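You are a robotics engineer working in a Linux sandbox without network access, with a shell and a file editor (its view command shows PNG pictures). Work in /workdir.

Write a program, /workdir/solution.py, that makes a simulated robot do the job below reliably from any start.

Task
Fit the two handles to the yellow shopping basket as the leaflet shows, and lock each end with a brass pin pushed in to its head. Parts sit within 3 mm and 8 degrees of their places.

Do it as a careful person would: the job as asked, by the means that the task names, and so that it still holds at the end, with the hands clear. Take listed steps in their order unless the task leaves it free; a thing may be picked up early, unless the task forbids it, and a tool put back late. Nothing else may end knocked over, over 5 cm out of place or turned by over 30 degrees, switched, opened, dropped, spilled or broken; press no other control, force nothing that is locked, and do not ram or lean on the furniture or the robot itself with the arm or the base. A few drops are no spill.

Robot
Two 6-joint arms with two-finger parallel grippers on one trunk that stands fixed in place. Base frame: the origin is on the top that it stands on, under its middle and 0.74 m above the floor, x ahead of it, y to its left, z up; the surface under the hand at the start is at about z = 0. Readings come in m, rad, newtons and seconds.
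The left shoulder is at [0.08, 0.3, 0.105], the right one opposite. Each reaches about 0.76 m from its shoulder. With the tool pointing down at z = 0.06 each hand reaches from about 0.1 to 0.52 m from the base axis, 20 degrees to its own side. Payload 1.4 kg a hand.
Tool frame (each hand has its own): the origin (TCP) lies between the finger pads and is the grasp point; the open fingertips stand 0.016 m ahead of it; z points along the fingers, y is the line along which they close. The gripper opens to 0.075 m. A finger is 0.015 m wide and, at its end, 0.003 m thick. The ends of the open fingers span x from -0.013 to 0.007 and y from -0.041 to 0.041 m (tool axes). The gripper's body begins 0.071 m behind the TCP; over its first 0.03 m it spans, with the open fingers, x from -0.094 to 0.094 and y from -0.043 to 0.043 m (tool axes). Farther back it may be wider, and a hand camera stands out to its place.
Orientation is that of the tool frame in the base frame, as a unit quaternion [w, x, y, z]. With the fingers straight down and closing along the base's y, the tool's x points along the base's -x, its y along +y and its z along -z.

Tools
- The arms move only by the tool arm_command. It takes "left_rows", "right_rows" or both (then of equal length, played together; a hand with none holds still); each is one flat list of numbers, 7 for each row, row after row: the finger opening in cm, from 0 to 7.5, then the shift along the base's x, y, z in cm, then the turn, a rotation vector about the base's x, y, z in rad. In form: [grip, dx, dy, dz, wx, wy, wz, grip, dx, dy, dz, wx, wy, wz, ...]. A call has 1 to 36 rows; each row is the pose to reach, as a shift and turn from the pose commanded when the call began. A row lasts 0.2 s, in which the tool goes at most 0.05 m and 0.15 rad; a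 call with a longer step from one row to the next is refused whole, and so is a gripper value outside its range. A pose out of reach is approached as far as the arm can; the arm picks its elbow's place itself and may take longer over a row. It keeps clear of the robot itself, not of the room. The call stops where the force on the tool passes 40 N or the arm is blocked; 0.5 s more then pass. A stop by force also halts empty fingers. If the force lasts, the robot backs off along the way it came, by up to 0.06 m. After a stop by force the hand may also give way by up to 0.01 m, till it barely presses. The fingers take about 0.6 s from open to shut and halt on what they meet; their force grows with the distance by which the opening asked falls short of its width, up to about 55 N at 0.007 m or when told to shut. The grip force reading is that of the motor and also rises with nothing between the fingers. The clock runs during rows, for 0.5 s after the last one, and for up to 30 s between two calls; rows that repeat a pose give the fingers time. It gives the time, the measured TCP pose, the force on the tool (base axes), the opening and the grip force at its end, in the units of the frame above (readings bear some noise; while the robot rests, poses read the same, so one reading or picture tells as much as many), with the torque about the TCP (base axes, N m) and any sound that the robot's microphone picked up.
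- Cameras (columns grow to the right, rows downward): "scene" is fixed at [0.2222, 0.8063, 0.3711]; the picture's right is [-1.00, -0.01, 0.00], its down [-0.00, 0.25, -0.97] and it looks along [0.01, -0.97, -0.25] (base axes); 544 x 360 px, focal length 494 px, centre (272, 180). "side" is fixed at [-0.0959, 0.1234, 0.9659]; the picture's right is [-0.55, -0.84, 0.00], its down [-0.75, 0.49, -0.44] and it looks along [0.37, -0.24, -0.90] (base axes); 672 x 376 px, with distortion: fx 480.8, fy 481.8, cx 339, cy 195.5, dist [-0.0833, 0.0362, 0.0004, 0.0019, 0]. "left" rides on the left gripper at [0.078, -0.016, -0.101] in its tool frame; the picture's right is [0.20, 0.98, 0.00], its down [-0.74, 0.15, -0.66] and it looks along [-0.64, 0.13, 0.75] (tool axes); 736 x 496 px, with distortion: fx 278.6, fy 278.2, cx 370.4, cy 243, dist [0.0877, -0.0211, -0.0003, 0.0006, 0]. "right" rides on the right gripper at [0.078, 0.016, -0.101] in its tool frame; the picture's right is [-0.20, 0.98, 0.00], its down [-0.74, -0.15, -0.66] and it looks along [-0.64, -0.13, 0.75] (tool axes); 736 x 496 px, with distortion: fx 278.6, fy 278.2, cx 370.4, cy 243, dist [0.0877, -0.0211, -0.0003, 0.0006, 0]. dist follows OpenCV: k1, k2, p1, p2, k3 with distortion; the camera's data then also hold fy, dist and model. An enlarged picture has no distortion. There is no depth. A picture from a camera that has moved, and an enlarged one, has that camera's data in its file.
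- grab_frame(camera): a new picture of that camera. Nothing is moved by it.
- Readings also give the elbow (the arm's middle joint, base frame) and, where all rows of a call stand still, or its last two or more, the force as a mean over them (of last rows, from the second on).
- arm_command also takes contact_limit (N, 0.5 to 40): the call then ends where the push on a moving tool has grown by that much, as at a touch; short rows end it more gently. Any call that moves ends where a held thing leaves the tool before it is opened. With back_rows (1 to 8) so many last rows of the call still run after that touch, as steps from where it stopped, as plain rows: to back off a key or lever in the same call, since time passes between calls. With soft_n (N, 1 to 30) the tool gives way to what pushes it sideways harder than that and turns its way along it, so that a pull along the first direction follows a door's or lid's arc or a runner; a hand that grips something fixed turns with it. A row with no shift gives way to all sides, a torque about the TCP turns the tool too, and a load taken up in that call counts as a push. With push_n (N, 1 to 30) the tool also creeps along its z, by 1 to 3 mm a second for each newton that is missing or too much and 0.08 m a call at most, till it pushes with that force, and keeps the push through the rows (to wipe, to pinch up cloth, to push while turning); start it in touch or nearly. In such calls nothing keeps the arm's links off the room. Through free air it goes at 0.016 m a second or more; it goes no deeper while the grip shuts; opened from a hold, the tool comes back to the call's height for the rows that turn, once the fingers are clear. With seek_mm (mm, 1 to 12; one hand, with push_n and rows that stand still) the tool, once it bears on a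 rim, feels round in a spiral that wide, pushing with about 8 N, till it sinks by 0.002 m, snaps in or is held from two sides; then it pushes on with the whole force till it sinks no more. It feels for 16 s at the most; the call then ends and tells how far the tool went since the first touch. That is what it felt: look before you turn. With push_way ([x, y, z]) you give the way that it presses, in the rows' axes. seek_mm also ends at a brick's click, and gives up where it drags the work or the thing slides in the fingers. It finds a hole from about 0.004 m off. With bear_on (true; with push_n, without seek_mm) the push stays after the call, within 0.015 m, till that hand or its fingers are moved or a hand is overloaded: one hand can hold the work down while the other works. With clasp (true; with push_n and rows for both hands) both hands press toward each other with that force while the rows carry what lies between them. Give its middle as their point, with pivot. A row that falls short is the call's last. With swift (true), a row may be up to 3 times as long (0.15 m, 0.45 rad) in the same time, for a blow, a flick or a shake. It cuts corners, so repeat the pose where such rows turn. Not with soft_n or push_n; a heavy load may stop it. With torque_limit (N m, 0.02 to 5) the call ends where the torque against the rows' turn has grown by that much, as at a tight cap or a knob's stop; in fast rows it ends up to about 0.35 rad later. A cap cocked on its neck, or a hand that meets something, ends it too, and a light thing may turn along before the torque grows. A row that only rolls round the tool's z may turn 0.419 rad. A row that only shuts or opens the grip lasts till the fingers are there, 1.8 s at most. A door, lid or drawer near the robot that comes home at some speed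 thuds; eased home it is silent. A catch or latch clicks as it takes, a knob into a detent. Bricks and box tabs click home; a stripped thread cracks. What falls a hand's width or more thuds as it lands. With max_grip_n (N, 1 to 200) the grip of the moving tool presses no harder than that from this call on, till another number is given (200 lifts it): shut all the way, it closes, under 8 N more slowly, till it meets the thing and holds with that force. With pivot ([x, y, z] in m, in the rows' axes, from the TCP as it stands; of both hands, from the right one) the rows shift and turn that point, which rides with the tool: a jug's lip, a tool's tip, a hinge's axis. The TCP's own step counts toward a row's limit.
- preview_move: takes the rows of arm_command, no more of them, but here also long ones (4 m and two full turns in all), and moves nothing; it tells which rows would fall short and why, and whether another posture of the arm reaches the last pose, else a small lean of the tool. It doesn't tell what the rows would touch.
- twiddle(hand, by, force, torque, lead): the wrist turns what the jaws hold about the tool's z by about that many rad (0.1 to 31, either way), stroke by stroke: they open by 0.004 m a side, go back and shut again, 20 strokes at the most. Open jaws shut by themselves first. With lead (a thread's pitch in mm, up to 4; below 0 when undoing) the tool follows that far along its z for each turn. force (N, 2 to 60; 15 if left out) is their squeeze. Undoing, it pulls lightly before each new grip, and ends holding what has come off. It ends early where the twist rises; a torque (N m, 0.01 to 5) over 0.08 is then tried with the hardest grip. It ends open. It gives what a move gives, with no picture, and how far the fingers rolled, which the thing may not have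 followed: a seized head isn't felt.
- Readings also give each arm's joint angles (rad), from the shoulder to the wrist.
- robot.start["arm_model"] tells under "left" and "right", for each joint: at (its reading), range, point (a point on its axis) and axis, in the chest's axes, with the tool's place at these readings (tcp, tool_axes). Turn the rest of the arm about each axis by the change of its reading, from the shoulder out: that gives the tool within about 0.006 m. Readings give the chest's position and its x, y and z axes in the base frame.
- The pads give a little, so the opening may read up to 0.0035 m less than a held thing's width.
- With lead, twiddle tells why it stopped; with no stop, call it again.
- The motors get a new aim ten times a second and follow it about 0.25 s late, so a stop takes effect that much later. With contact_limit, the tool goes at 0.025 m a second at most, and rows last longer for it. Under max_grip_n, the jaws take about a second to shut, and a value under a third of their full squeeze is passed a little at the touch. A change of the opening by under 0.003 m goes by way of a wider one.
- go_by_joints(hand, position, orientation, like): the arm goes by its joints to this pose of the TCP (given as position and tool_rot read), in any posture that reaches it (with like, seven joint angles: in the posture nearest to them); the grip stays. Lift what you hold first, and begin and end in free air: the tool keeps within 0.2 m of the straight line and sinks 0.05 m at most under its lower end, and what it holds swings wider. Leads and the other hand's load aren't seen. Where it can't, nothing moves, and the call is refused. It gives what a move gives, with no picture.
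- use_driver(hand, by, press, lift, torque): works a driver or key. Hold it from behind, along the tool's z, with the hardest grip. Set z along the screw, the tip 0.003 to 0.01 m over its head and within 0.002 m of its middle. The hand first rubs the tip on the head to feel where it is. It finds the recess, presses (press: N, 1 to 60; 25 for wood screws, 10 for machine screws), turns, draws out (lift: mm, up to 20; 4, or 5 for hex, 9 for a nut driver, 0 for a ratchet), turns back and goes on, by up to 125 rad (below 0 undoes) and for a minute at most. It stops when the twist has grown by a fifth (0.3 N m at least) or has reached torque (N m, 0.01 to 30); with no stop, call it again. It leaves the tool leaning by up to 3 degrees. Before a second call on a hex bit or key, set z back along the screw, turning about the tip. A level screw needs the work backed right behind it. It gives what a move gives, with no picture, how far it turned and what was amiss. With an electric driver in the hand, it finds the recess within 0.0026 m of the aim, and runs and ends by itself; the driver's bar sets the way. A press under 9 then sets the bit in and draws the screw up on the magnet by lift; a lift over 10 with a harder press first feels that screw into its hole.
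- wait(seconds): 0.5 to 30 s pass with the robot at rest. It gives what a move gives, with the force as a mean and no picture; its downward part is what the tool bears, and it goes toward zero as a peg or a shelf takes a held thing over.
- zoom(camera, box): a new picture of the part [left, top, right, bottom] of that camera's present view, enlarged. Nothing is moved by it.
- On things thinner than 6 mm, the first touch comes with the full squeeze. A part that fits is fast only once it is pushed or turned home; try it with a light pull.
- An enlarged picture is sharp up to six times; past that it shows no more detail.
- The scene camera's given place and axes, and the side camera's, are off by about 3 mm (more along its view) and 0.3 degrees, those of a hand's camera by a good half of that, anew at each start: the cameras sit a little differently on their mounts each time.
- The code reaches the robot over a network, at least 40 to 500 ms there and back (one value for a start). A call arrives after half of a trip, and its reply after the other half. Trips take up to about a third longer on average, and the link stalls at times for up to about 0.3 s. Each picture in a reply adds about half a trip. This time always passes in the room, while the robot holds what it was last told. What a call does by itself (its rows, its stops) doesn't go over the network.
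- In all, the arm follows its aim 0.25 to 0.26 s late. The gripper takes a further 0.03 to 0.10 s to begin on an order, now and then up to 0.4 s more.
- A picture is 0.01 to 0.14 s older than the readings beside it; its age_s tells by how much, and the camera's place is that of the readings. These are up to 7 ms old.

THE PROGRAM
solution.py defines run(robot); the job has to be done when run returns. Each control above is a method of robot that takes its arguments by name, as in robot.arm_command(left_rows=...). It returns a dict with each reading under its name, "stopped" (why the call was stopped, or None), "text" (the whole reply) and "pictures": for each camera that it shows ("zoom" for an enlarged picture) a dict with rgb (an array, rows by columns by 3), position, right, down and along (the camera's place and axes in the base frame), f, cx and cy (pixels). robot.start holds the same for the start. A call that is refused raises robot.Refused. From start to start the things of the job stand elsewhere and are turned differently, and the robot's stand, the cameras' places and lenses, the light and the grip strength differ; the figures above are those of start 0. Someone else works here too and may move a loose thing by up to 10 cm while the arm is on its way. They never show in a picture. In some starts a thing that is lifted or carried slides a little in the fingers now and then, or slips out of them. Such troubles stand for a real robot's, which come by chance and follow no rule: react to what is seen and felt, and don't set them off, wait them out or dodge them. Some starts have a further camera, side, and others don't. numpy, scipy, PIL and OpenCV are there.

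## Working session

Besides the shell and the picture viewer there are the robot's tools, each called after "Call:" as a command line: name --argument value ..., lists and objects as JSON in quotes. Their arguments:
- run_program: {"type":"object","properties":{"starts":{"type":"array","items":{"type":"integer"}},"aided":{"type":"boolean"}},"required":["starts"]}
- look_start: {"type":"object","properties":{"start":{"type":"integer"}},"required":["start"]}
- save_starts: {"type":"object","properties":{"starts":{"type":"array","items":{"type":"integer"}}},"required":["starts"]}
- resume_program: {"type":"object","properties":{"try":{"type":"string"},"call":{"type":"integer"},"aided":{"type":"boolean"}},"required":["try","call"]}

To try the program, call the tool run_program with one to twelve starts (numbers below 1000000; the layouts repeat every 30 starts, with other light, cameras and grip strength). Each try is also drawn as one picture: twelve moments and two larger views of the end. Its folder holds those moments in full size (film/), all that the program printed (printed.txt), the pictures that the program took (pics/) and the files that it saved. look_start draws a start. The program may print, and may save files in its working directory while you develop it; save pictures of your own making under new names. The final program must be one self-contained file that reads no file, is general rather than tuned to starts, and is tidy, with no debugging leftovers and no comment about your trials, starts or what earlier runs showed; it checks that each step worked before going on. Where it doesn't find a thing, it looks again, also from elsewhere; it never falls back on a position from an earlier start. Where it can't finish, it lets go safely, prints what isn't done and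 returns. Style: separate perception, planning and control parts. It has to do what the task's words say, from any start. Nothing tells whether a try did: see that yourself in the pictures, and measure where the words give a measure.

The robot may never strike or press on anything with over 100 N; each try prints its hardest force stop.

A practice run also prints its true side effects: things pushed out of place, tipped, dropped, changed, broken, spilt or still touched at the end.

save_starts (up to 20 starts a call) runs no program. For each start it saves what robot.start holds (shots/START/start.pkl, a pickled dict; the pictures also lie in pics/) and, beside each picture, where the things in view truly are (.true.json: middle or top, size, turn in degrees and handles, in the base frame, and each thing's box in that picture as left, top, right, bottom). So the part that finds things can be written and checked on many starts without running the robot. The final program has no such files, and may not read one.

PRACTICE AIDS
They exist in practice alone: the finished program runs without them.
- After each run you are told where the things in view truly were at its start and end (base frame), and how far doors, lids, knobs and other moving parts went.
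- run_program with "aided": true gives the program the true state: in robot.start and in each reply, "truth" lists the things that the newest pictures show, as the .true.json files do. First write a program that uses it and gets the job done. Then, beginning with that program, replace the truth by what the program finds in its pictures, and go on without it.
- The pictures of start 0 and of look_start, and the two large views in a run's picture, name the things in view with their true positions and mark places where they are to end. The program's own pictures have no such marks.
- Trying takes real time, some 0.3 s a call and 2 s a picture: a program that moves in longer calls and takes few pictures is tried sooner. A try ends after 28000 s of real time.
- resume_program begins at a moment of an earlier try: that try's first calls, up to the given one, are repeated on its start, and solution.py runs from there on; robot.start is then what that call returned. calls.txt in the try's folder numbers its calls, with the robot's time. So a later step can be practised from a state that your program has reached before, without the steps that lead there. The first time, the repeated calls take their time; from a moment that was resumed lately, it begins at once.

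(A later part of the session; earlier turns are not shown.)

Call:
run_program --starts '[100,60,61,62,64,65,66,67,68,69,73,75]' --aided true

```text
start 100: the program ran to its end; ended at 541 s after 467 calls; force stops 0; side effects: none; picture: runs/033_start100/film.png
truly, at the start (base frame, m): shopping basket middle [0.197, -0.026, 0.055], turned 4.0 degrees; basket handle middle [0.26, 0.135, 0.065], turned -90.0 degrees; brass pin middle [0.069, 0.061, 0.006], turned -169.0 degrees; brass pin middle [0.361, 0.285, 0.006], turned 13.0 degrees; basket handle middle [0.236, -0.25, 0.065], turned -87.0 degrees; brass pin middle [0.199, -0.186, 0.006], turned 89.0 degrees; brass pin middle [0.302, -0.335, 0.005], turned 98.0 degrees; wing nut middle [0.325, 0.295, 0.01], turned -20.0 degrees; wing nut middle [0.325, 0.37, 0.01], turned -70.0 degrees; strap guide middle [0.265, 0.27, 0.017], turned -90.0 degrees; brass spacer middle [0.265, 0.325, 0.011], turned -90.0 degrees; brass spacer middle [0.265, 0.375, 0.011], turned -90.0 degrees; handle holder middle [0.238, -0.275, 0.012], turned -87.0 degrees; handle holder middle [0.26, 0.16, 0.012], turned -90.0 degrees; roller middle [0.2, 0.285, 0.011], turned -90.0 degrees; roller middle [0.2, 0.355, 0.011], turned -90.0 degrees
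truly, at the end (base frame, m): shopping basket middle [0.198, -0.032, 0.055], turned 1.0 degrees; basket handle middle [0.279, -0.03, 0.133], turned -179.0 degrees; brass pin middle [0.288, -0.08, 0.089], turned 91.0 degrees; basket handle middle [0.117, -0.033, 0.133], turned 1.0 degrees; brass pin middle [0.111, -0.083, 0.089], turned -91.0 degrees; brass pin middle [0.286, 0.02, 0.089], turned -95.0 degrees; strap guide middle [0.265, 0.27, 0.017], turned -90.0 degrees; brass spacer middle [0.265, 0.325, 0.011], turned -90.0 degrees; brass spacer middle [0.265, 0.375, 0.011], turned -90.0 degrees; wing nut middle [0.325, 0.295, 0.01], turned -20.0 degrees; wing nut middle [0.325, 0.37, 0.01], turned -70.0 degrees; roller middle [0.2, 0.285, 0.011], turned -90.0 degrees; roller middle [0.2, 0.355, 0.011], turned -90.0 degrees; handle holder middle [0.237, -0.275, 0.012], turned -87.0 degrees; handle holder middle [0.26, 0.16, 0.012], turned -90.0 degrees; straightener base middle [0.26, 0.572, 0.03], turned -90.0 degrees
Both handles are fitted and locked.
real 755 s cpu 37 calls 467 sim 541.0

start 60: the program ran to its end; ended at 541 s after 434 calls; force stops 0; side effects: none; picture: runs/033_start60/film.png
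truly, at the start (base frame, m): shopping basket middle [0.208, -0.104, 0.055], turned -78.0 degrees; basket handle middle [0.216, 0.07, 0.065], turned -69.0 degrees; brass pin middle [0.333, 0.098, 0.006], turned 71.0 degrees; brass pin middle [0.373, -0.026, 0.006], turned -106.0 degrees; basket handle middle [0.309, -0.286, 0.065], turned -83.0 degrees; brass pin middle [0.365, -0.089, 0.006], turned 143.0 degrees; wing nut middle [0.325, 0.32, 0.01], turned -70.0 degrees; wing nut middle [0.325, 0.245, 0.01], turned -20.0 degrees; handle holder middle [0.312, -0.31, 0.012], turned -83.0 degrees; brass spacer middle [0.265, 0.275, 0.011], turned -90.0 degrees; brass spacer middle [0.265, 0.325, 0.011], turned -90.0 degrees; strap guide middle [0.265, 0.22, 0.017], turned -90.0 degrees; roller middle [0.2, 0.305, 0.011], turned -90.0 degrees; roller middle [0.2, 0.235, 0.011], turned -90.0 degrees; cover plate middle [0.376, 0.51, 0.017], turned -90.0 degrees; plate rest middle [0.375, 0.51, 0.007], turned -90.0 degrees
truly, at the end (base frame, m): shopping basket middle [0.204, -0.1, 0.055], turned -78.0 degrees; basket handle middle [0.187, -0.022, 0.133], turned -78.0 degrees; brass pin middle [0.234, -0.003, 0.089], turned -165.0 degrees; brass pin middle [0.174, -0.197, 0.089], turned 12.0 degrees; basket handle middle [0.221, -0.179, 0.133], turned -78.0 degrees; brass pin middle [0.137, -0.024, 0.089], turned -170.0 degrees; handle holder middle [0.312, -0.31, 0.012], turned -83.0 degrees; brass spacer middle [0.265, 0.325, 0.011], turned -90.0 degrees; wing nut middle [0.325, 0.32, 0.01], turned -70.0 degrees; brass spacer middle [0.265, 0.275, 0.011], turned -90.0 degrees; roller middle [0.2, 0.305, 0.011], turned -90.0 degrees; strap guide middle [0.265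, 0.22, 0.017], turned -90.0 degrees; wing nut middle [0.325, 0.245, 0.01], turned -20.0 degrees; roller middle [0.2, 0.235, 0.011], turned -90.0 degrees; straightener base middle [0.26, 0.523, 0.03], turned -90.0 degrees; cover plate middle [0.376, 0.51, 0.017], turned -90.0 degrees
Both handles are fitted and locked.
real 724 s cpu 29 calls 434 sim 540.8

start 61: the program ran to its end; ended at 697 s after 595 calls; force stops 0; side effects: none; picture: runs/033_start61/film.png
truly, at the start (base frame, m): shopping basket middle [0.372, 0.046, 0.055], turned -92.0 degrees; basket handle middle [0.275, 0.198, 0.065], turned -95.0 degrees; brass pin middle [0.155, 0.083, 0.006], turned 69.0 degrees; brass pin middle [0.167, 0.196, 0.006], turned -95.0 degrees; basket handle middle [0.254, -0.106, 0.065], turned -87.0 degrees; brass pin middle [0.214, 0.029, 0.006], turned 148.0 degrees; brass pin middle [0.369, -0.145, 0.006], turned 77.0 degrees; wing nut middle [0.325, 0.395, 0.01], turned -20.0 degrees; handle holder middle [0.278, 0.223, 0.012], turned -95.0 degrees; strap guide middle [0.265, 0.37, 0.017], turned -90.0 degrees; brass spacer middle [0.265, 0.425, 0.011], turned -90.0 degrees; wing nut middle [0.325, 0.47, 0.01], turned -70.0 degrees; roller middle [0.2, 0.385, 0.011], turned -90.0 degrees; leaflet middle [0.607, 0.173, 0.133], turned -91.0 degrees; handle holder middle [0.255, -0.131, 0.012], turned -87.0 degrees; brass spacer middle [0.265, 0.475, 0.011], turned -90.0 degrees
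truly, at the end (base frame, m): shopping basket middle [0.387, 0.04, 0.055], turned -88.0 degrees; basket handle middle [0.384, 0.12, 0.133], turned -88.0 degrees; brass pin middle [0.341, -0.05, 0.089], turned 0.0 degrees; brass pin middle [0.334, 0.126, 0.089], turned 1.0 degrees; basket handle middle [0.39, -0.041, 0.133], turned -88.0 degrees; brass pin middle [0.434, 0.13, 0.089], turned 180.0 degrees; brass pin middle [0.44, -0.047, 0.089], turned 1.0 degrees; strap guide middle [0.265, 0.37, 0.017], turned -90.0 degrees; roller middle [0.2, 0.385, 0.011], turned -90.0 degrees; brass spacer middle [0.265, 0.425, 0.011], turned -90.0 degrees; wing nut middle [0.325, 0.395, 0.01], turned -20.0 degrees; handle holder middle [0.277, 0.223, 0.012], turned -96.0 degrees; roller middle [0.2, 0.455, 0.011], turned -90.0 degrees; brass spacer middle [0.265, 0.475, 0.011], turned -90.0 degrees; wing nut middle [0.325, 0.47, 0.01], turned -70.0 degrees; handle holder middle [0.255, -0.131, 0.012], turned -87.0 degrees
Trouble: the left arm was stopped: stopped in row 2 (left hand): the held thing left the tool; the commanded pose is now the measured one. 334
Both handles are fitted and locked.
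real 915 s cpu 40 calls 595 sim 697.0

start 62: the program ran to its end; ended at 906 s after 587 calls; force stops 0; side effects: none; picture: runs/033_start62/film.png
truly, at the start (base frame, m): shopping basket middle [0.329, 0.065, 0.055], turned -104.0 degrees; basket handle middle [0.257, 0.22, 0.065], turned -85.0 degrees; brass pin middle [0.417, 0.309, 0.006], turned -153.0 degrees; brass pin middle [0.368, 0.259, 0.006], turned 44.0 degrees; basket handle middle [0.257, -0.085, 0.065], turned -90.0 degrees; brass pin middle [0.087, -0.093, 0.006], turned 95.0 degrees; brass pin middle [0.362, -0.157, 0.006], turned -74.0 degrees; handle holder middle [0.255, 0.245, 0.012], turned -85.0 degrees; leaflet middle [0.574, 0.107, 0.133], turned -91.0 degrees; wing nut middle [0.325, 0.395, 0.01], turned -20.0 degrees; strap guide middle [0.265, 0.37, 0.017], turned -90.0 degrees; handle holder middle [0.257, -0.11, 0.012], turned -90.0 degrees; brass spacer middle [0.265, 0.425, 0.011], turned -90.0 degrees; roller middle [0.2, 0.385, 0.011], turned -90.0 degrees; wing nut middle [0.325, 0.47, 0.01], turned -70.0 degrees; brass spacer middle [0.265, 0.475, 0.011], turned -90.0 degrees
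truly, at the end (base frame, m): shopping basket middle [0.331, 0.117, 0.055], turned -88.0 degrees; basket handle middle [0.327, 0.197, 0.133], turned -88.0 degrees; brass pin middle [0.278, 0.203, 0.089], turned -178.0 degrees; brass pin middle [0.285, 0.026, 0.089], turned 2.0 degrees; basket handle middle [0.334, 0.036, 0.133], turned -88.0 degrees; brass pin middle [0.377, 0.207, 0.089], turned -176.0 degrees; brass pin middle [0.384, 0.03, 0.089], turned 5.0 degrees; strap guide middle [0.265, 0.37, 0.017], turned -90.0 degrees; wing nut middle [0.325, 0.395, 0.01], turned -20.0 degrees; handle holder middle [0.255, 0.245, 0.012], turned -85.0 degrees; brass spacer middle [0.265, 0.425, 0.011], turned -90.0 degrees; roller middle [0.2, 0.385, 0.011], turned -90.0 degrees; brass spacer middle [0.265, 0.475, 0.011], turned -90.0 degrees; roller middle [0.2, 0.455, 0.011], turned -90.0 degrees; wing nut middle [0.325, 0.47, 0.01], turned -70.0 degrees; handle holder middle [0.257, -0.11, 0.012], turned -90.0 degrees
Trouble: the pin cannot reach its hole as it is held. 419
Both handles are fitted and locked.
real 1040 s cpu 49 calls 587 sim 906.1

start 64: the program ran to its end; ended at 596 s after 512 calls; force stops 0; side effects: none; picture: runs/033_start64/film.png
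truly, at the start (base frame, m): shopping basket middle [0.29, 0.06, 0.055], turned -90.0 degrees; basket handle middle [0.232, 0.252, 0.065], turned -105.0 degrees; brass pin middle [0.179, 0.183, 0.006], turned 66.0 degrees; brass pin middle [0.356, 0.186, 0.006], turned -8.0 degrees; basket handle middle [0.191, -0.13, 0.065], turned -96.0 degrees; brass pin middle [0.1, 0.061, 0.006], turned 173.0 degrees; brass pin middle [0.328, -0.09, 0.006], turned 86.0 degrees; wing nut middle [0.325, 0.395, 0.01], turned -20.0 degrees; strap guide middle [0.265, 0.37, 0.017], turned -90.0 degrees; handle holder middle [0.238, 0.276, 0.012], turned -105.0 degrees; brass spacer middle [0.265, 0.425, 0.011], turned -90.0 degrees; wing nut middle [0.325, 0.47, 0.01], turned -70.0 degrees; roller middle [0.2, 0.385, 0.011], turned -90.0 degrees; brass spacer middle [0.265, 0.475, 0.011], turned -90.0 degrees; leaflet middle [0.517, 0.057, 0.133], turned -91.0 degrees; roller middle [0.2, 0.455, 0.011], turned -90.0 degrees
truly, at the end (base frame, m): shopping basket middle [0.295, 0.074, 0.055], turned -91.0 degrees; basket handle middle [0.296, 0.154, 0.133], turned -91.0 degrees; brass pin middle [0.246, 0.164, 0.089], turned 178.0 degrees; brass pin middle [0.346, 0.161, 0.089], turned -179.0 degrees; basket handle middle [0.293, -0.007, 0.133], turned -91.0 degrees; brass pin middle [0.343, -0.016, 0.089], turned -2.0 degrees; brass pin middle [0.244, -0.014, 0.089], turned -3.0 degrees; strap guide middle [0.265, 0.37, 0.017], turned -90.0 degrees; handle holder middle [0.238, 0.276, 0.012], turned -105.0 degrees; wing nut middle [0.325, 0.395, 0.01], turned -20.0 degrees; brass spacer middle [0.265, 0.425, 0.011], turned -90.0 degrees; roller middle [0.2, 0.385, 0.011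], turned -90.0 degrees; brass spacer middle [0.265, 0.475, 0.011], turned -90.0 degrees; roller middle [0.2, 0.455, 0.011], turned -90.0 degrees; wing nut middle [0.325, 0.47, 0.01], turned -70.0 degrees; handle holder middle [0.188, -0.155, 0.012], turned -96.0 degrees
Both handles are fitted and locked.
real 801 s cpu 36 calls 512 sim 595.8

start 65: the program ran to its end; ended at 780 s after 521 calls; force stops 0; side effects: none; picture: runs/033_start65/film.png
truly, at the start (base frame, m): shopping basket middle [0.28, 0.047, 0.055], turned -91.0 degrees; basket handle middle [0.389, 0.271, 0.065], turned -65.0 degrees; brass pin middle [0.165, 0.214, 0.006], turned -149.0 degrees; brass pin middle [0.284, 0.174, 0.006], turned -81.0 degrees; basket handle middle [0.253, -0.091, 0.065], turned -86.0 degrees; brass pin middle [0.11, -0.143, 0.006], turned 73.0 degrees; brass pin middle [0.404, -0.136, 0.006], turned 37.0 degrees; handle holder middle [0.378, 0.294, 0.012], turned -65.0 degrees; wing nut middle [0.325, 0.395, 0.01], turned -20.0 degrees; strap guide middle [0.265, 0.37, 0.017], turned -90.0 degrees; brass spacer middle [0.265, 0.425, 0.011], turned -90.0 degrees; wing nut middle [0.325, 0.47, 0.01], turned -70.0 degrees; roller middle [0.2, 0.385, 0.011], turned -90.0 degrees; brass spacer middle [0.265, 0.475, 0.011], turned -90.0 degrees; handle holder middle [0.254, -0.116, 0.012], turned -86.0 degrees; roller middle [0.2, 0.455, 0.011], turned -90.0 degrees
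truly, at the end (base frame, m): shopping basket middle [0.275, 0.049, 0.055], turned -92.0 degrees; basket handle middle [0.276, 0.129, 0.133], turned -92.0 degrees; brass pin middle [0.227, 0.139, 0.089], turned -179.0 degrees; brass pin middle [0.327, 0.136, 0.089], turned 175.0 degrees; basket handle middle [0.272, -0.032, 0.133], turned -92.0 degrees; brass pin middle [0.222, -0.038, 0.089], turned -2.0 degrees; brass pin middle [0.322, -0.041, 0.089], turned -1.0 degrees; strap guide middle [0.265, 0.37, 0.017], turned -90.0 degrees; handle holder middle [0.378, 0.294, 0.012], turned -65.0 degrees; wing nut middle [0.325, 0.395, 0.01], turned -20.0 degrees; brass spacer middle [0.265, 0.425, 0.011], turned -90.0 degrees; roller middle [0.2, 0.385, 0.011], turned -90.0 degrees; brass spacer middle [0.265, 0.475, 0.011], turned -90.0 degrees; roller middle [0.2, 0.455, 0.011], turned -90.0 degrees; wing nut middle [0.325, 0.47, 0.01], turned -70.0 degrees; handle holder middle [0.254, -0.116, 0.012], turned -86.0 degrees
Both handles are fitted and locked.
real 884 s cpu 33 calls 521 sim 779.5

start 66: the program ran to its end; ended at 516 s after 446 calls; force stops 0; side effects: none; picture: runs/033_start66/film.png
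truly, at the start (base frame, m): shopping basket middle [0.29, 0.01, 0.055], turned -90.0 degrees; basket handle middle [0.268, 0.2, 0.065], turned -102.0 degrees; brass pin middle [0.197, 0.119, 0.006], turned -87.0 degrees; brass pin middle [0.389, 0.116, 0.006], turned 97.0 degrees; basket handle middle [0.235, -0.171, 0.065], turned -106.0 degrees; brass pin middle [0.095, 0.016, 0.006], turned 46.0 degrees; brass pin middle [0.354, -0.111, 0.006], turned -80.0 degrees; wing nut middle [0.325, 0.345, 0.01], turned -20.0 degrees; strap guide middle [0.265, 0.32, 0.017], turned -90.0 degrees; handle holder middle [0.273, 0.224, 0.012], turned -102.0 degrees; wing nut middle [0.325, 0.42, 0.01], turned -70.0 degrees; brass spacer middle [0.265, 0.375, 0.011], turned -90.0 degrees; brass spacer middle [0.265, 0.425, 0.011], turned -90.0 degrees; handle holder middle [0.228, -0.195, 0.012], turned -106.0 degrees; roller middle [0.2, 0.335, 0.011], turned -90.0 degrees; roller middle [0.2, 0.405, 0.011], turned -90.0 degrees
truly, at the end (base frame, m): shopping basket middle [0.286, 0.015, 0.055], turned -96.0 degrees; basket handle middle [0.295, 0.095, 0.133], turned -96.0 degrees; brass pin middle [0.345, 0.098, 0.089], turned 175.0 degrees; brass pin middle [0.246, 0.108, 0.089], turned 173.0 degrees; basket handle middle [0.278, -0.066, 0.133], turned -96.0 degrees; brass pin middle [0.227, -0.068, 0.089], turned -9.0 degrees; brass pin middle [0.327, -0.079, 0.089], turned -5.0 degrees; strap guide middle [0.265, 0.32, 0.017], turned -90.0 degrees; brass spacer middle [0.265, 0.375, 0.011], turned -90.0 degrees; wing nut middle [0.325, 0.345, 0.01], turned -20.0 degrees; roller middle [0.2, 0.335, 0.011], turned -90.0 degrees; brass spacer middle [0.265, 0.425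, 0.011], turned -90.0 degrees; handle holder middle [0.273, 0.224, 0.012], turned -102.0 degrees; roller middle [0.2, 0.405, 0.011], turned -90.0 degrees; wing nut middle [0.325, 0.42, 0.01], turned -70.0 degrees; handle holder middle [0.228, -0.195, 0.012], turned -106.0 degrees
Both handles are fitted and locked.
real 718 s cpu 34 calls 446 sim 515.5

start 67: the program ran to its end; ended at 461 s after 444 calls; force stops 0; side effects: none; picture: runs/033_start67/film.png
truly, at the start (base frame, m): shopping basket middle [0.332, -0.052, 0.055], turned 84.0 degrees; basket handle middle [0.216, 0.095, 0.065], turned -87.0 degrees; brass pin middle [0.043, 0.146, 0.006], turned -19.0 degrees; brass pin middle [0.384, 0.179, 0.006], turned -118.0 degrees; basket handle middle [0.26, -0.215, 0.065], turned -90.0 degrees; brass pin middle [0.247, -0.364, 0.006], turned 139.0 degrees; brass pin middle [0.484, -0.251, 0.006], turned 55.0 degrees; wing nut middle [0.325, 0.295, 0.01], turned -20.0 degrees; wing nut middle [0.325, 0.37, 0.01], turned -70.0 degrees; strap guide middle [0.265, 0.27, 0.017], turned -90.0 degrees; brass spacer middle [0.265, 0.325, 0.011], turned -90.0 degrees; handle holder middle [0.26, -0.24, 0.012], turned -90.0 degrees; brass spacer middle [0.265, 0.375, 0.011], turned -90.0 degrees; roller middle [0.2, 0.285, 0.011], turned -90.0 degrees; roller middle [0.2, 0.355, 0.011], turned -90.0 degrees; handle holder middle [0.215, 0.12, 0.012], turned -87.0 degrees
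truly, at the end (base frame, m): shopping basket middle [0.334, -0.067, 0.055], turned 85.0 degrees; basket handle middle [0.341, 0.013, 0.133], turned -95.0 degrees; brass pin middle [0.391, 0.017, 0.089], turned 176.0 degrees; brass pin middle [0.292, 0.025, 0.089], turned 176.0 degrees; basket handle middle [0.328, -0.148, 0.133], turned -95.0 degrees; brass pin middle [0.377, -0.16, 0.089], turned -5.0 degrees; brass pin middle [0.277, -0.151, 0.089], turned -4.0 degrees; strap guide middle [0.265, 0.27, 0.017], turned -90.0 degrees; brass spacer middle [0.265, 0.325, 0.011], turned -90.0 degrees; brass spacer middle [0.265, 0.375, 0.011], turned -90.0 degrees; wing nut middle [0.325, 0.295, 0.01], turned -20.0 degrees; wing nut middle [0.325, 0.37, 0.01], turned -70.0 degrees; roller middle [0.2, 0.355, 0.011], turned -90.0 degrees; handle holder middle [0.26, -0.24, 0.012], turned -90.0 degrees; roller middle [0.2, 0.285, 0.011], turned -90.0 degrees; handle holder middle [0.215, 0.12, 0.012], turned -87.0 degrees
Both handles are fitted and locked.
real 671 s cpu 31 calls 444 sim 460.8

start 68: the program ran to its end; ended at 714 s after 550 calls; force stops 0; side effects: none; picture: runs/033_start68/film.png
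truly, at the start (base frame, m): shopping basket middle [0.267, 0.088, 0.055], turned -92.0 degrees; basket handle middle [0.226, 0.291, 0.065], turned -85.0 degrees; brass pin middle [0.149, 0.216, 0.006], turned -119.0 degrees; basket handle middle [0.14, -0.067, 0.065], turned -82.0 degrees; brass pin middle [0.293, -0.244, 0.006], turned 25.0 degrees; brass pin middle [0.407, -0.071, 0.006], turned 12.0 degrees; leaflet middle [0.558, 0.173, 0.133], turned -95.0 degrees; handle holder middle [0.224, 0.316, 0.012], turned -85.0 degrees; wing nut middle [0.275, 0.445, 0.01], turned -20.0 degrees; strap guide middle [0.215, 0.42, 0.017], turned -90.0 degrees; brass spacer middle [0.215, 0.525, 0.011], turned -90.0 degrees; roller middle [0.15, 0.505, 0.011], turned -90.0 degrees; handle holder middle [0.144, -0.092, 0.012], turned -82.0 degrees; cover plate middle [0.326, 0.71, 0.017], turned -90.0 degrees; plate rest middle [0.325, 0.71, 0.007], turned -90.0 degrees; leaflet middle [0.559, 0.71, 0.133], turned -90.0 degrees
truly, at the end (base frame, m): shopping basket middle [0.266, 0.071, 0.055], turned -93.0 degrees; basket handle middle [0.27, 0.152, 0.133], turned -93.0 degrees; brass pin middle [0.22, 0.162, 0.089], turned 176.0 degrees; brass pin middle [0.321, 0.157, 0.089], turned 178.0 degrees; basket handle middle [0.262, -0.01, 0.133], turned -93.0 degrees; brass pin middle [0.311, -0.02, 0.089], turned -2.0 degrees; brass pin middle [0.212, -0.015, 0.089], turned -4.0 degrees; handle holder middle [0.224, 0.316, 0.012], turned -85.0 degrees; strap guide middle [0.215, 0.42, 0.017], turned -90.0 degrees; wing nut middle [0.275, 0.445, 0.01], turned -20.0 degrees; brass spacer middle [0.215, 0.475, 0.011], turned -90.0 degrees; roller middle [0.15,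 0.435, 0.011], turned -90.0 degrees; wing nut middle [0.275, 0.52, 0.01], turned -70.0 degrees; brass spacer middle [0.215, 0.525, 0.011], turned -90.0 degrees; roller middle [0.15, 0.505, 0.011], turned -90.0 degrees; leaflet middle [0.558, 0.173, 0.133], turned -95.0 degrees
Trouble: a pin is no longer where it was. 218
Both handles are fitted and locked.
real 882 s cpu 51 calls 550 sim 713.4

start 69: the program ran to its end; ended at 522 s after 440 calls; force stops 0; side effects: none; picture: runs/033_start69/film.png
truly, at the start (base frame, m): shopping basket middle [0.326, -0.049, 0.055], turned 73.0 degrees; basket handle middle [0.3, 0.175, 0.065], turned -91.0 degrees; brass pin middle [0.158, 0.151, 0.006], turned -139.0 degrees; brass pin middle [0.378, 0.108, 0.006], turned -99.0 degrees; basket handle middle [0.368, -0.256, 0.065], turned -114.0 degrees; brass pin middle [0.222, -0.216, 0.006], turned 169.0 degrees; brass pin middle [0.31, -0.189, 0.006], turned -103.0 degrees; handle holder middle [0.358, -0.278, 0.012], turned -114.0 degrees; wing nut middle [0.325, 0.295, 0.01], turned -20.0 degrees; wing nut middle [0.325, 0.37, 0.01], turned -70.0 degrees; strap guide middle [0.265, 0.27, 0.017], turned -90.0 degrees; brass spacer middle [0.265, 0.325, 0.011], turned -90.0 degrees; handle holder middle [0.3, 0.2, 0.012], turned -91.0 degrees; brass spacer middle [0.265, 0.375, 0.011], turned -90.0 degrees; roller middle [0.2, 0.285, 0.011], turned -90.0 degrees; roller middle [0.2, 0.355, 0.011], turned -90.0 degrees
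truly, at the end (base frame, m): shopping basket middle [0.329, -0.048, 0.055], turned 75.0 degrees; basket handle middle [0.351, 0.03, 0.133], turned -105.0 degrees; brass pin middle [0.305, 0.051, 0.089], turned 168.0 degrees; basket handle middle [0.308, -0.126, 0.133], turned -105.0 degrees; brass pin middle [0.401, 0.024, 0.089], turned 163.0 degrees; strap guide middle [0.265, 0.27, 0.017], turned -90.0 degrees; brass spacer middle [0.265, 0.325, 0.011], turned -90.0 degrees; brass spacer middle [0.265, 0.375, 0.011], turned -90.0 degrees; wing nut middle [0.325, 0.37, 0.01], turned -70.0 degrees; wing nut middle [0.325, 0.295, 0.01], turned -20.0 degrees; roller middle [0.2, 0.355, 0.011], turned -90.0 degrees; roller middle [0.2, 0.285, 0.011], turned -90.0 degrees; handle holder middle [0.358, -0.279, 0.012], turned -114.0 degrees; handle holder middle [0.3, 0.201, 0.012], turned -92.0 degrees; straightener base middle [0.26, 0.572, 0.03], turned -90.0 degrees; cover plate middle [0.376, 0.56, 0.017], turned -90.0 degrees
Both handles are fitted and locked.
real 729 s cpu 30 calls 440 sim 522.4

start 73: the program ran to its end; ended at 667 s after 475 calls; force stops 0; side effects: none; picture: runs/033_start73/film.png
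truly, at the start (base frame, m): shopping basket middle [0.325, -0.06, 0.055], turned -60.0 degrees; basket handle middle [0.26, 0.135, 0.065], turned -90.0 degrees; brass pin middle [0.312, 0.231, 0.006], turned 69.0 degrees; brass pin middle [0.352, 0.15, 0.006], turned -160.0 degrees; basket handle middle [0.233, -0.248, 0.065], turned -74.0 degrees; brass pin middle [0.143, -0.115, 0.006], turned -45.0 degrees; brass pin middle [0.439, -0.265, 0.006], turned 50.0 degrees; wing nut middle [0.325, 0.295, 0.01], turned -20.0 degrees; wing nut middle [0.325, 0.37, 0.01], turned -70.0 degrees; strap guide middle [0.265, 0.27, 0.017], turned -90.0 degrees; brass spacer middle [0.265, 0.325, 0.011], turned -90.0 degrees; brass spacer middle [0.265, 0.375, 0.011], turned -90.0 degrees; handle holder middle [0.24, -0.272, 0.012], turned -74.0 degrees; handle holder middle [0.26, 0.16, 0.012], turned -90.0 degrees; roller middle [0.2, 0.285, 0.011], turned -90.0 degrees; roller middle [0.2, 0.355, 0.011], turned -90.0 degrees
truly, at the end (base frame, m): shopping basket middle [0.328, -0.069, 0.055], turned -60.0 degrees; basket handle middle [0.287, 0.001, 0.133], turned -60.0 degrees; brass pin middle [0.24, -0.017, 0.089], turned -163.0 degrees; brass pin middle [0.327, 0.033, 0.089], turned -150.0 degrees; basket handle middle [0.367, -0.139, 0.133], turned -60.0 degrees; brass pin middle [0.415, -0.121, 0.089], turned 30.0 degrees; strap guide middle [0.265, 0.27, 0.017], turned -90.0 degrees; brass spacer middle [0.265, 0.325, 0.011], turned -90.0 degrees; handle holder middle [0.24, -0.272, 0.012], turned -74.0 degrees; brass spacer middle [0.265, 0.375, 0.011], turned -90.0 degrees; roller middle [0.2, 0.355, 0.011], turned -90.0 degrees; wing nut middle [0.325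, 0.37, 0.01], turned -70.0 degrees; roller middle [0.2, 0.285, 0.011], turned -90.0 degrees; wing nut middle [0.325, 0.295, 0.01], turned -20.0 degrees; handle holder middle [0.26, 0.16, 0.012], turned -90.0 degrees; straightener base middle [0.26, 0.572, 0.03], turned -90.0 degrees
Trouble: a pin is no longer where it was. 168
Both handles are fitted and locked.
real 828 s cpu 58 calls 475 sim 666.9

start 75: the program ran to its end; ended at 654 s after 528 calls; force stops 0; side effects: none; picture: runs/033_start75/film.png
truly, at the start (base frame, m): shopping basket middle [0.356, -0.139, 0.055], turned -46.0 degrees; basket handle middle [0.239, 0.047, 0.065], turned -91.0 degrees; brass pin middle [0.102, 0.054, 0.006], turned 84.0 degrees; brass pin middle [0.386, 0.048, 0.006], turned 149.0 degrees; basket handle middle [0.241, -0.324, 0.065], turned -97.0 degrees; brass pin middle [0.314, -0.485, 0.006], turned -4.0 degrees; brass pin middle [0.444, -0.386, 0.006], turned 97.0 degrees; wing nut middle [0.325, 0.27, 0.01], turned -70.0 degrees; wing nut middle [0.325, 0.195, 0.01], turned -20.0 degrees; brass spacer middle [0.265, 0.275, 0.011], turned -90.0 degrees; brass spacer middle [0.265, 0.225, 0.011], turned -90.0 degrees; cover plate middle [0.376, 0.46, 0.017], turned -90.0 degrees; plate rest middle [0.375, 0.46, 0.007], turned -90.0 degrees; handle holder middle [0.238, -0.349, 0.012], turned -97.0 degrees; roller middle [0.2, 0.255, 0.011], turned -90.0 degrees; straightener base middle [0.26, 0.472, 0.03], turned -90.0 degrees
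truly, at the end (base frame, m): shopping basket middle [0.322, -0.113, 0.055], turned -39.0 degrees; basket handle middle [0.259, -0.062, 0.133], turned -39.0 degrees; brass pin middle [0.422, -0.13, 0.089], turned 48.0 degrees; brass pin middle [0.284, -0.019, 0.089], turned -131.0 degrees; basket handle middle [0.385, -0.163, 0.133], turned -39.0 degrees; brass pin middle [0.36, -0.207, 0.089], turned 54.0 degrees; brass pin middle [0.222, -0.097, 0.089], turned -125.0 degrees; brass spacer middle [0.265, 0.275, 0.011], turned -90.0 degrees; handle holder middle [0.238, -0.349, 0.012], turned -97.0 degrees; wing nut middle [0.325, 0.27, 0.01], turned -70.0 degrees; brass spacer middle [0.265, 0.225, 0.011], turned -90.0 degrees; roller middle [0.2, 0.255, 0.011], turned -90.0 degrees; wing nut middle [0.325, 0.195, 0.01], turned -20.0 degrees; straightener base middle [0.26, 0.472, 0.03], turned -90.0 degrees; cover plate middle [0.376, 0.46, 0.017], turned -90.0 degrees; plate rest middle [0.375, 0.46, 0.007], turned -90.0 degrees
Both handles are fitted and locked.
real 862 s cpu 34 calls 528 sim 653.6
```

```bash
cd /workdir; ls; wc -l src/*.py; cat final.py; cat build.sh
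```

```text
__pycache__
ba.py
boxfit.py
build.sh
capfit.py
capfit2.py
cat.py
crop.py
dev.py
devrun.py
ed.py
exp.py
exp_grip.py
exp_p2.py
exp_prev.py
final.py
held.py
kin_fit.py
layouts.py
lib0.py
lib1.py
mont.py
old
pics
pinset.py
probe.py
pt.sh
runs
scenes.py
shots
simplan.py
solution.py
sphfit.py
src
start0
strip.py
strip2.py
summ.py
t.py
t2.py
tmp
v.py
visn.py
    75 src/10_base.py
    66 src/20_models.py
   242 src/30_picture.py
   152 src/32_basket.py
   163 src/34_parts.py
   186 src/36_table.py
   121 src/50_kinematics.py
   269 src/52_paths.py
    89 src/55_calibration.py
    86 src/56_views.py
    97 src/58_scene.py
   131 src/60_grips.py
   281 src/62_plans.py
   217 src/70_arm.py
   265 src/75_lookout.py
   363 src/80_steps.py
   145 src/90_job.py
  2948 total
"""Builds the final solution.py from src, without the development statements."""
import ast,glob,re,sys
s=''.join(open(f).read() for f in sorted(glob.glob('/workdir/src/*.py')))
s=s.replace(', TAP[0].n)',')').replace('''        self.surprise = surprise @ weight @ surprise
        if self.surprise >''','''        if surprise @ weight @ surprise >''')
lines=s.split('\n'); drop=set()
for node in ast.walk(ast.parse(s)):
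    if isinstance(node,ast.Expr) and isinstance(node.value,ast.Call) and getattr(node.value.func,'id','') in('trace','keep'):
        drop|=set(range(node.lineno-1,node.end_lineno))
s='\n'.join(l for i,l in enumerate(lines) if i not in drop)
tree=ast.parse(s)
assert not re.search(r'\b(trace|truths|TAP)\b|keep\(',s)
names=[n.id for n in ast.walk(tree) if isinstance(n,ast.Name)]+[n.attr for n in ast.walk(tree) if isinstance(n,ast.Attribute)]
loads=[n.id for n in ast.walk(tree) if isinstance(n,ast.Name) and isinstance(n.ctx,ast.Load)]+[n.attr for n in ast.walk(tree) if isinstance(n,ast.Attribute) and isinstance(n.ctx,ast.Load)]
defs={n.name for n in ast.walk(tree) if isinstance(n,(ast.FunctionDef,ast.ClassDef))}
print('never read:',sorted((defs|set(names))-set(loads)-{'run','_','__init__','__bool__','__post_init__'}))
import builtins,symtable
top=symtable.symtable(s,'s','exec'); known={x.get_name() for x in top.get_symbols() if x.is_assigned() or x.is_imported()}|set(dir(builtins))
def walk(t):
    for x in t.get_symbols():
        if x.is_global() and x.is_referenced() and x.get_name() not in known: print('UNDEFINED',t.get_name(),x.get_name())
        if t.get_type()=='function' and x.is_local() and not x.is_referenced() and x.get_name() not in('_','.0','self') and not any(x.get_name() in [y.get_name() for y in c.get_symbols()] for c in t.get_children()): print('unused local',t.get_name(),x.get_name())
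    for c in t.get_children(): walk(c)
walk(top)
open(sys.argv[1] if len(sys.argv)>1 else '/workdir/solution.py','w').write(s); print(len(s.split('\n')),'lines; longest',max(map(len,s.split('\n'))))
#!/bin/sh
cd /workdir; cat src/*.py devrun.py ${1:-exp.py} > solution.py; python3 -m py_compile solution.py
```

```bash
cd /workdir; cat src/90_job.py
```

```text
# =============================================================================
# The job
# =============================================================================

MOST_STEPS, MOST_TROUBLES = 80, 12


class Job:
    """Does one step after another: first both handles, then the pins of the first handle, then those of the second."""

    def __init__(self, robot):
        self.robot, self.station = robot, Station(robot)
        # What has been seen in its place since the last step was done on it.
        self.seated, self.home = set(), set()
        self.pressed, self.reviewed = [], False
        self.last = 1.0

    def arms(self):
        """The arm that was last at the basket with a free view, then the other one."""
        for side in (self.last, -self.last):
            yield self.station.bring_out(side)

    def choose(self, *options):
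        """Carries out the first of the options, each a step and a way to plan it, for which there is room."""
        for planner, (step, find) in itertools.product(self.station.planner().ever_bolder(), options):
            if plan := find(planner):
                trace('STEP', getattr(step, '__name__', ''), plan.side, 'room', plan.room, plan.grip.shut, 'penalty', plan.grip.penalty, planner.enough)
                return self.carry_out(step, plan)
        raise Stuck("no way to go on was found")

    def carry_out(self, step, plan):
        """A grip counts as failed unless its step comes to an end."""
        self.last = -plan.side if step is seat_handle else plan.side
        failed = self.station.failed
        self.station.failed = [*failed, (plan.side, (plan.goal if plan.thing is None else plan.thing) @ plan.grip.open)]
        step(self.station, plan)
        self.station.failed = failed

    def measure(self, sight, place):
        """What the sight of that place gives; if nothing, it is tried from elsewhere."""
        values = (sight(self.arms(), place) for _ in range(3))
        return next((value for value in values if value is not None), None)

    def confirm_handle(self, face):
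        height = self.measure(self.station.sight_seat, face)
        trace('seated', height, truths('basket handle'))
        if height is None or height > SEATED_WITHIN:
            self.station.scene.fitted.remove(face)
            raise Stuck("a handle is not in its sockets")
        self.seated.add(face)

    def confirm_pin(self, socket):
        seen = self.measure(self.station.sight_head, socket)
        if seen is None:
            self.station.scene.pinned.remove(socket)
            raise Stuck("a pin is not in its hole")
        out = standing_out(hole(np.eye(4), *socket), seen)
        if out < HOME_WITHIN + 0.4 * MM * min(self.pressed.count(socket), 3):
            self.home.add(socket)
            return
        options = [(partial(regrip_pin, seen=seen), lambda planner: planner.regrip(socket))] * bool(out > IN_LEG)
        self.pressed.append(socket)
        self.choose(*options, (partial(press_pin, seen=seen), lambda planner: planner.push(socket, self.last)),
                    (slide_basket, lambda planner: planner.make_room(socket)))

    def next_handle(self):
        if not self.station.scene.handles:
            raise Stuck("a handle was not found")
        self.choose((seat_handle, Planner.next_handle), (slide_basket, Planner.make_room))

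    def next_pin(self, sockets):
        if not self.station.scene.pins:
            raise Stuck("a pin was not found")
        self.choose((insert_pin, lambda planner: best_of(map(planner.lock, sockets))),
                    *((shift_pin, partial(Planner.stage, socket=socket)) for socket in sockets),
                    (slide_basket, lambda planner: planner.make_room(sockets[0])))

    def step(self):
        """Does the next step. Tells whether there was one."""
        scene = self.station.scene
        empty = [(face, end) for face in scene.fitted for end in (-1, 1) if (face, end) not in scene.pinned]
        if any(arm.held is not None for arm in self.station.arms.values()):
            raise Stuck("a hand is still loaded")
        if unsure := [face for face in scene.fitted if face not in self.seated]:
            self.confirm_handle(unsure[0])
        elif len(scene.fitted) < 2:
            self.next_handle()
        elif unsure := [socket for socket in scene.pinned if socket not in self.home]:
            self.confirm_pin(unsure[0])
        elif empty:
            self.next_pin([socket for socket in empty if socket[0] == empty[0][0]])
        elif not self.reviewed:
            self.reviewed, self.home = True, {scene.pinned[-1]}
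        else:
            return False
        return True

    def clear_hands(self):
        arms = sorted(self.station.arms.values(), key=lambda arm: arm.held is not None)
        for action in (lambda arm: arm.held is None and free_hand(self.station, arm),
                       lambda arm: arm.held is None and self.station.rest(arm),
                       lambda arm: free_hand(self.station, arm), self.station.rest):
            for arm in arms:
                try:
                    action(arm)
                except (Stuck, self.robot.Refused) as trouble:
                    print(f"While clearing the {arm.name} hand: {trouble}.")

    def work(self):
        troubles, surveyed = 0, False
        for _ in range(MOST_STEPS):
            try:
                if self.station.scene.basket is None:
                    self.station.get_bearings()
                if not surveyed:
                    self.station.survey(thorough=troubles > 0)
                    keep(self.station)
                    surveyed = True
                if not self.step():
                    break
            except Replan as change:
                trace('REPLAN', change)
                for arm in self.station.arms.values():
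                    arm.withdraw()
            except (Stuck, self.robot.Refused) as trouble:
                print(f"Trouble: {trouble}.", TAP[0].n)
                trace('TROUBLE', trouble)
                troubles, surveyed = troubles + 1, False
                if troubles > MOST_TROUBLES:
                    break
                self.clear_hands()
                self.station.daring = 3 * MM * troubles
        self.clear_hands()

    def report(self):
        handles, pins = 2 - len(self.seated), 4 - len(self.home)
        print(f"Not done: {handles} of 2 handles and {pins} of 4 pins." if handles or pins else "Both handles are fitted and locked.")


def run(robot):
    job = Job(robot)
    job.work()
    job.report()
```

```bash
cd /workdir; cat src/10_base.py src/20_models.py; grep -n "as trouble\|as change" src/*.py; grep -n "TABLE\|HANDLE_HEIGHT" src/*.py
```

```text
"""Fits two handles to a woven basket and locks their four ends with brass pins."""

import copy
import itertools
from dataclasses import dataclass, field, replace
from functools import partial

import cv2
import numpy as np
from scipy.spatial.transform import Rotation

# =============================================================================
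# Rigid motions
# =============================================================================

MM = 0.001
EX, EY, EZ = np.eye(3)
CUBE = np.array(list(itertools.product((-1, 1), repeat=3)))


def turn(rotvec):
    return Rotation.from_rotvec(np.array(rotvec, float)).as_matrix()


def rotvec(matrix):
    return Rotation.from_matrix(matrix[..., :3, :3]).as_rotvec()


def pose(position=(0, 0, 0), rotation=np.eye(3)):
    result = np.eye(4)
    result[:3, :3], result[:3, 3] = rotation, position
    return result


def upright(x, y, yaw, z=0.0):
    return pose((x, y, z), turn(yaw * EZ))


def inverse(frame):
    return np.linalg.inv(frame)


def carry(frame, points):
    """The points, given in the frame, in the axes that the frame is given in."""
    return np.asarray(points) @ frame[:3, :3].T + frame[:3, 3]


def nudge(step):
    """The motion of a six-vector: shift, then rotation vector."""
    return pose(step[:3], turn(step[3:]))


def six(frame):
    return np.r_[frame[:3, 3], rotvec(frame)]


def shifted(frame, shift):
    return pose(shift) @ frame


def yaw_of(frame):
    return np.arctan2(frame[1, 0], frame[0, 0])


def wrap(angle, period=2 * np.pi):
    return (angle + period / 2) % period - period / 2


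def unit(vector):
    return vector / np.maximum(np.linalg.norm(vector, axis=-1, keepdims=True), 1e-12)


def length(vector):
    return np.linalg.norm(vector, axis=-1)


# =============================================================================
# The parts and the gripper
# =============================================================================

YELLOW, WHITE, GREEN, TABLE = range(4)
COLOURS = np.array([(190, 158, 14), (170, 170, 168), (18, 120, 62), (95, 128, 95)], float)

# Basket: origin under its middle, x along the long walls, sockets on the walls at +y and -y.
PITCH, STRAP = 17.5 * MM, 15 * MM
BASKET_HALF = np.array([6 * PITCH, 4 * PITCH])
BASKET_HEIGHT, WEAVE_FOOT = 110 * MM, 2 * MM
SOCKET_X, SOCKET_HALF_WIDTH = 50 * MM, 12.25 * MM
SOCKET_BACK, SLOT_Y, SOCKET_FACE = 72 * MM, 80.5 * MM, 89.5 * MM
SOCKET_FOOT, HOLE_Z, SOCKET_TOP = 68 * MM, 88.5 * MM, 106.5 * MM
LEG_WIDTH, HANDLE_THICKNESS, ARCH_Z, HANDLE_HEIGHT = 14 * MM, 7 * MM, 62 * MM, 119 * MM
SEATED_Z, STORED_Z = 73.5 * MM, 5 * MM
HEAD_RADIUS, HEAD_HALF, SHANK_RADIUS, PIN_TIP = 5.4 * MM, 6.9 * MM, 2.45 * MM, 23.5 * MM
HOLDER_SIZE, HOLDER_OFFSET = np.array([144, 90, 24]) * MM, 25 * MM
LEAFLET_HALF, LEAFLET_SLOPE, LEAFLET_LEAN = 0.21, 0.3, 0.47


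def socket_boxes():
    """Low and high corners of the four sockets."""
    for x, side in itertools.product((-SOCKET_X, SOCKET_X), (-1, 1)):
        ys = sorted((side * SOCKET_BACK, side * SOCKET_FACE))
        yield (np.array([x - SOCKET_HALF_WIDTH, ys[0], SOCKET_FOOT]), np.array([x + SOCKET_HALF_WIDTH, ys[1], SOCKET_TOP]))


def weave_cells():
    """Each crossing of straps: middle, normal, the upper strap's direction and colour, the lower one's colour."""
    stripes = [(YELLOW, YELLOW, WHITE, WHITE), (WHITE, WHITE, YELLOW, YELLOW)]
    rows = (YELLOW, GREEN, YELLOW, YELLOW, GREEN, GREEN)
    for i, j in itertools.product(range(12), range(8)):
        middle = np.array([(i - 5.5) * PITCH, (j - 3.5) * PITCH, WEAVE_FOOT + 0.5 * MM])
        across, along = stripes[0][i % 4], stripes[1][j % 4]
        yield (middle, EZ, EY, across, along) if (i + j) % 2 else (middle, EZ, EX, along, across)
    for axis, side, outer in itertools.product((0, 1), (-1, 1), (True, False)):
        run, out, count = (EX, EY)[axis], side * (EY, EX)[axis], (12, 8)[axis]
        normal = out if outer else -out
        for i, k in itertools.product(range(count), range(6)):
            rim = k == 5
            middle = ((i - (count - 1) / 2) * PITCH * run + BASKET_HALF[1 - axis] * out
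                      + ((k + 0.5) * PITCH + WEAVE_FOOT) * EZ + (1.7 if rim else 0.7) * MM * normal)
            upright_on_top = (i % 2 == 0) == (side > 0) if rim else ((i + k) % 2 == 0) == outer
            if upright_on_top:
                yield middle, normal, EZ, stripes[axis][i % 4], rows[k]
            else:
                yield middle, normal, run, rows[k], rows[k] if rim else stripes[axis][i % 4]


# Gripper, in tool axes: convex pieces of one finger, with y counted from its pad.
FINGER_PIECES = [MM * np.array(piece) for piece in (
    [(5.5, 0, 16), (-5, 0, 16), (5.5, 3, 16), (-5, 3, 16), (5.5, 0, -6), (-27, 0, -6), (5.5, 6, -6), (-27, 6, -6)],
    [(5.5, 0, -6), (-27, 0, -6), (5.5, 6, -6), (-27, 6, -6), (5.5, 0, -62), (5.5, 26, -62), (5.5, 25, -46),
     (-52, 0, -29), (-52, 17, -29), (-52, 0, -62), (-52, 26, -62)],
    [(-52, 0, -29), (-52, 17, -29), (-52, 0, -62), (-52, 26, -62), (-94, 0, -46), (-94, 26, -46), (-94, 0, -71),
     (-94, 26, -71)])]
PALM = MM * np.array(list(itertools.product((-94, 8), (-45, 45), (-61, -92))))
CARRIAGE = MM * np.array(list(itertools.product((-94, 8), (0, 27), (-61, -72))))


def gripper_pieces(gap):
    fingers = [(piece + gap / 2 * EY) * (1, side, 1) for piece in [*FINGER_PIECES, CARRIAGE] for side in (-1, 1)]
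    return [*fingers, PALM]

src/80_steps.py:181:    except Stuck as trouble:
src/90_job.py:108:                except (Stuck, self.robot.Refused) as trouble:
src/90_job.py:123:            except Replan as change:
src/90_job.py:127:            except (Stuck, self.robot.Refused) as trouble:
src/20_models.py:6:YELLOW, WHITE, GREEN, TABLE = range(4)
src/20_models.py:16:LEG_WIDTH, HANDLE_THICKNESS, ARCH_Z, HANDLE_HEIGHT = 14 * MM, 7 * MM, 62 * MM, 119 * MM
src/36_table.py:8:ON_TABLE = np.array([0.02, 0.02, 0.003, 0.01, 0.01, 0.2])
src/36_table.py:68:    fit = fit_outline(HOLDER, pictures, guess, ON_TABLE, MM * np.array([10, 6, 4, 2.5]))
```

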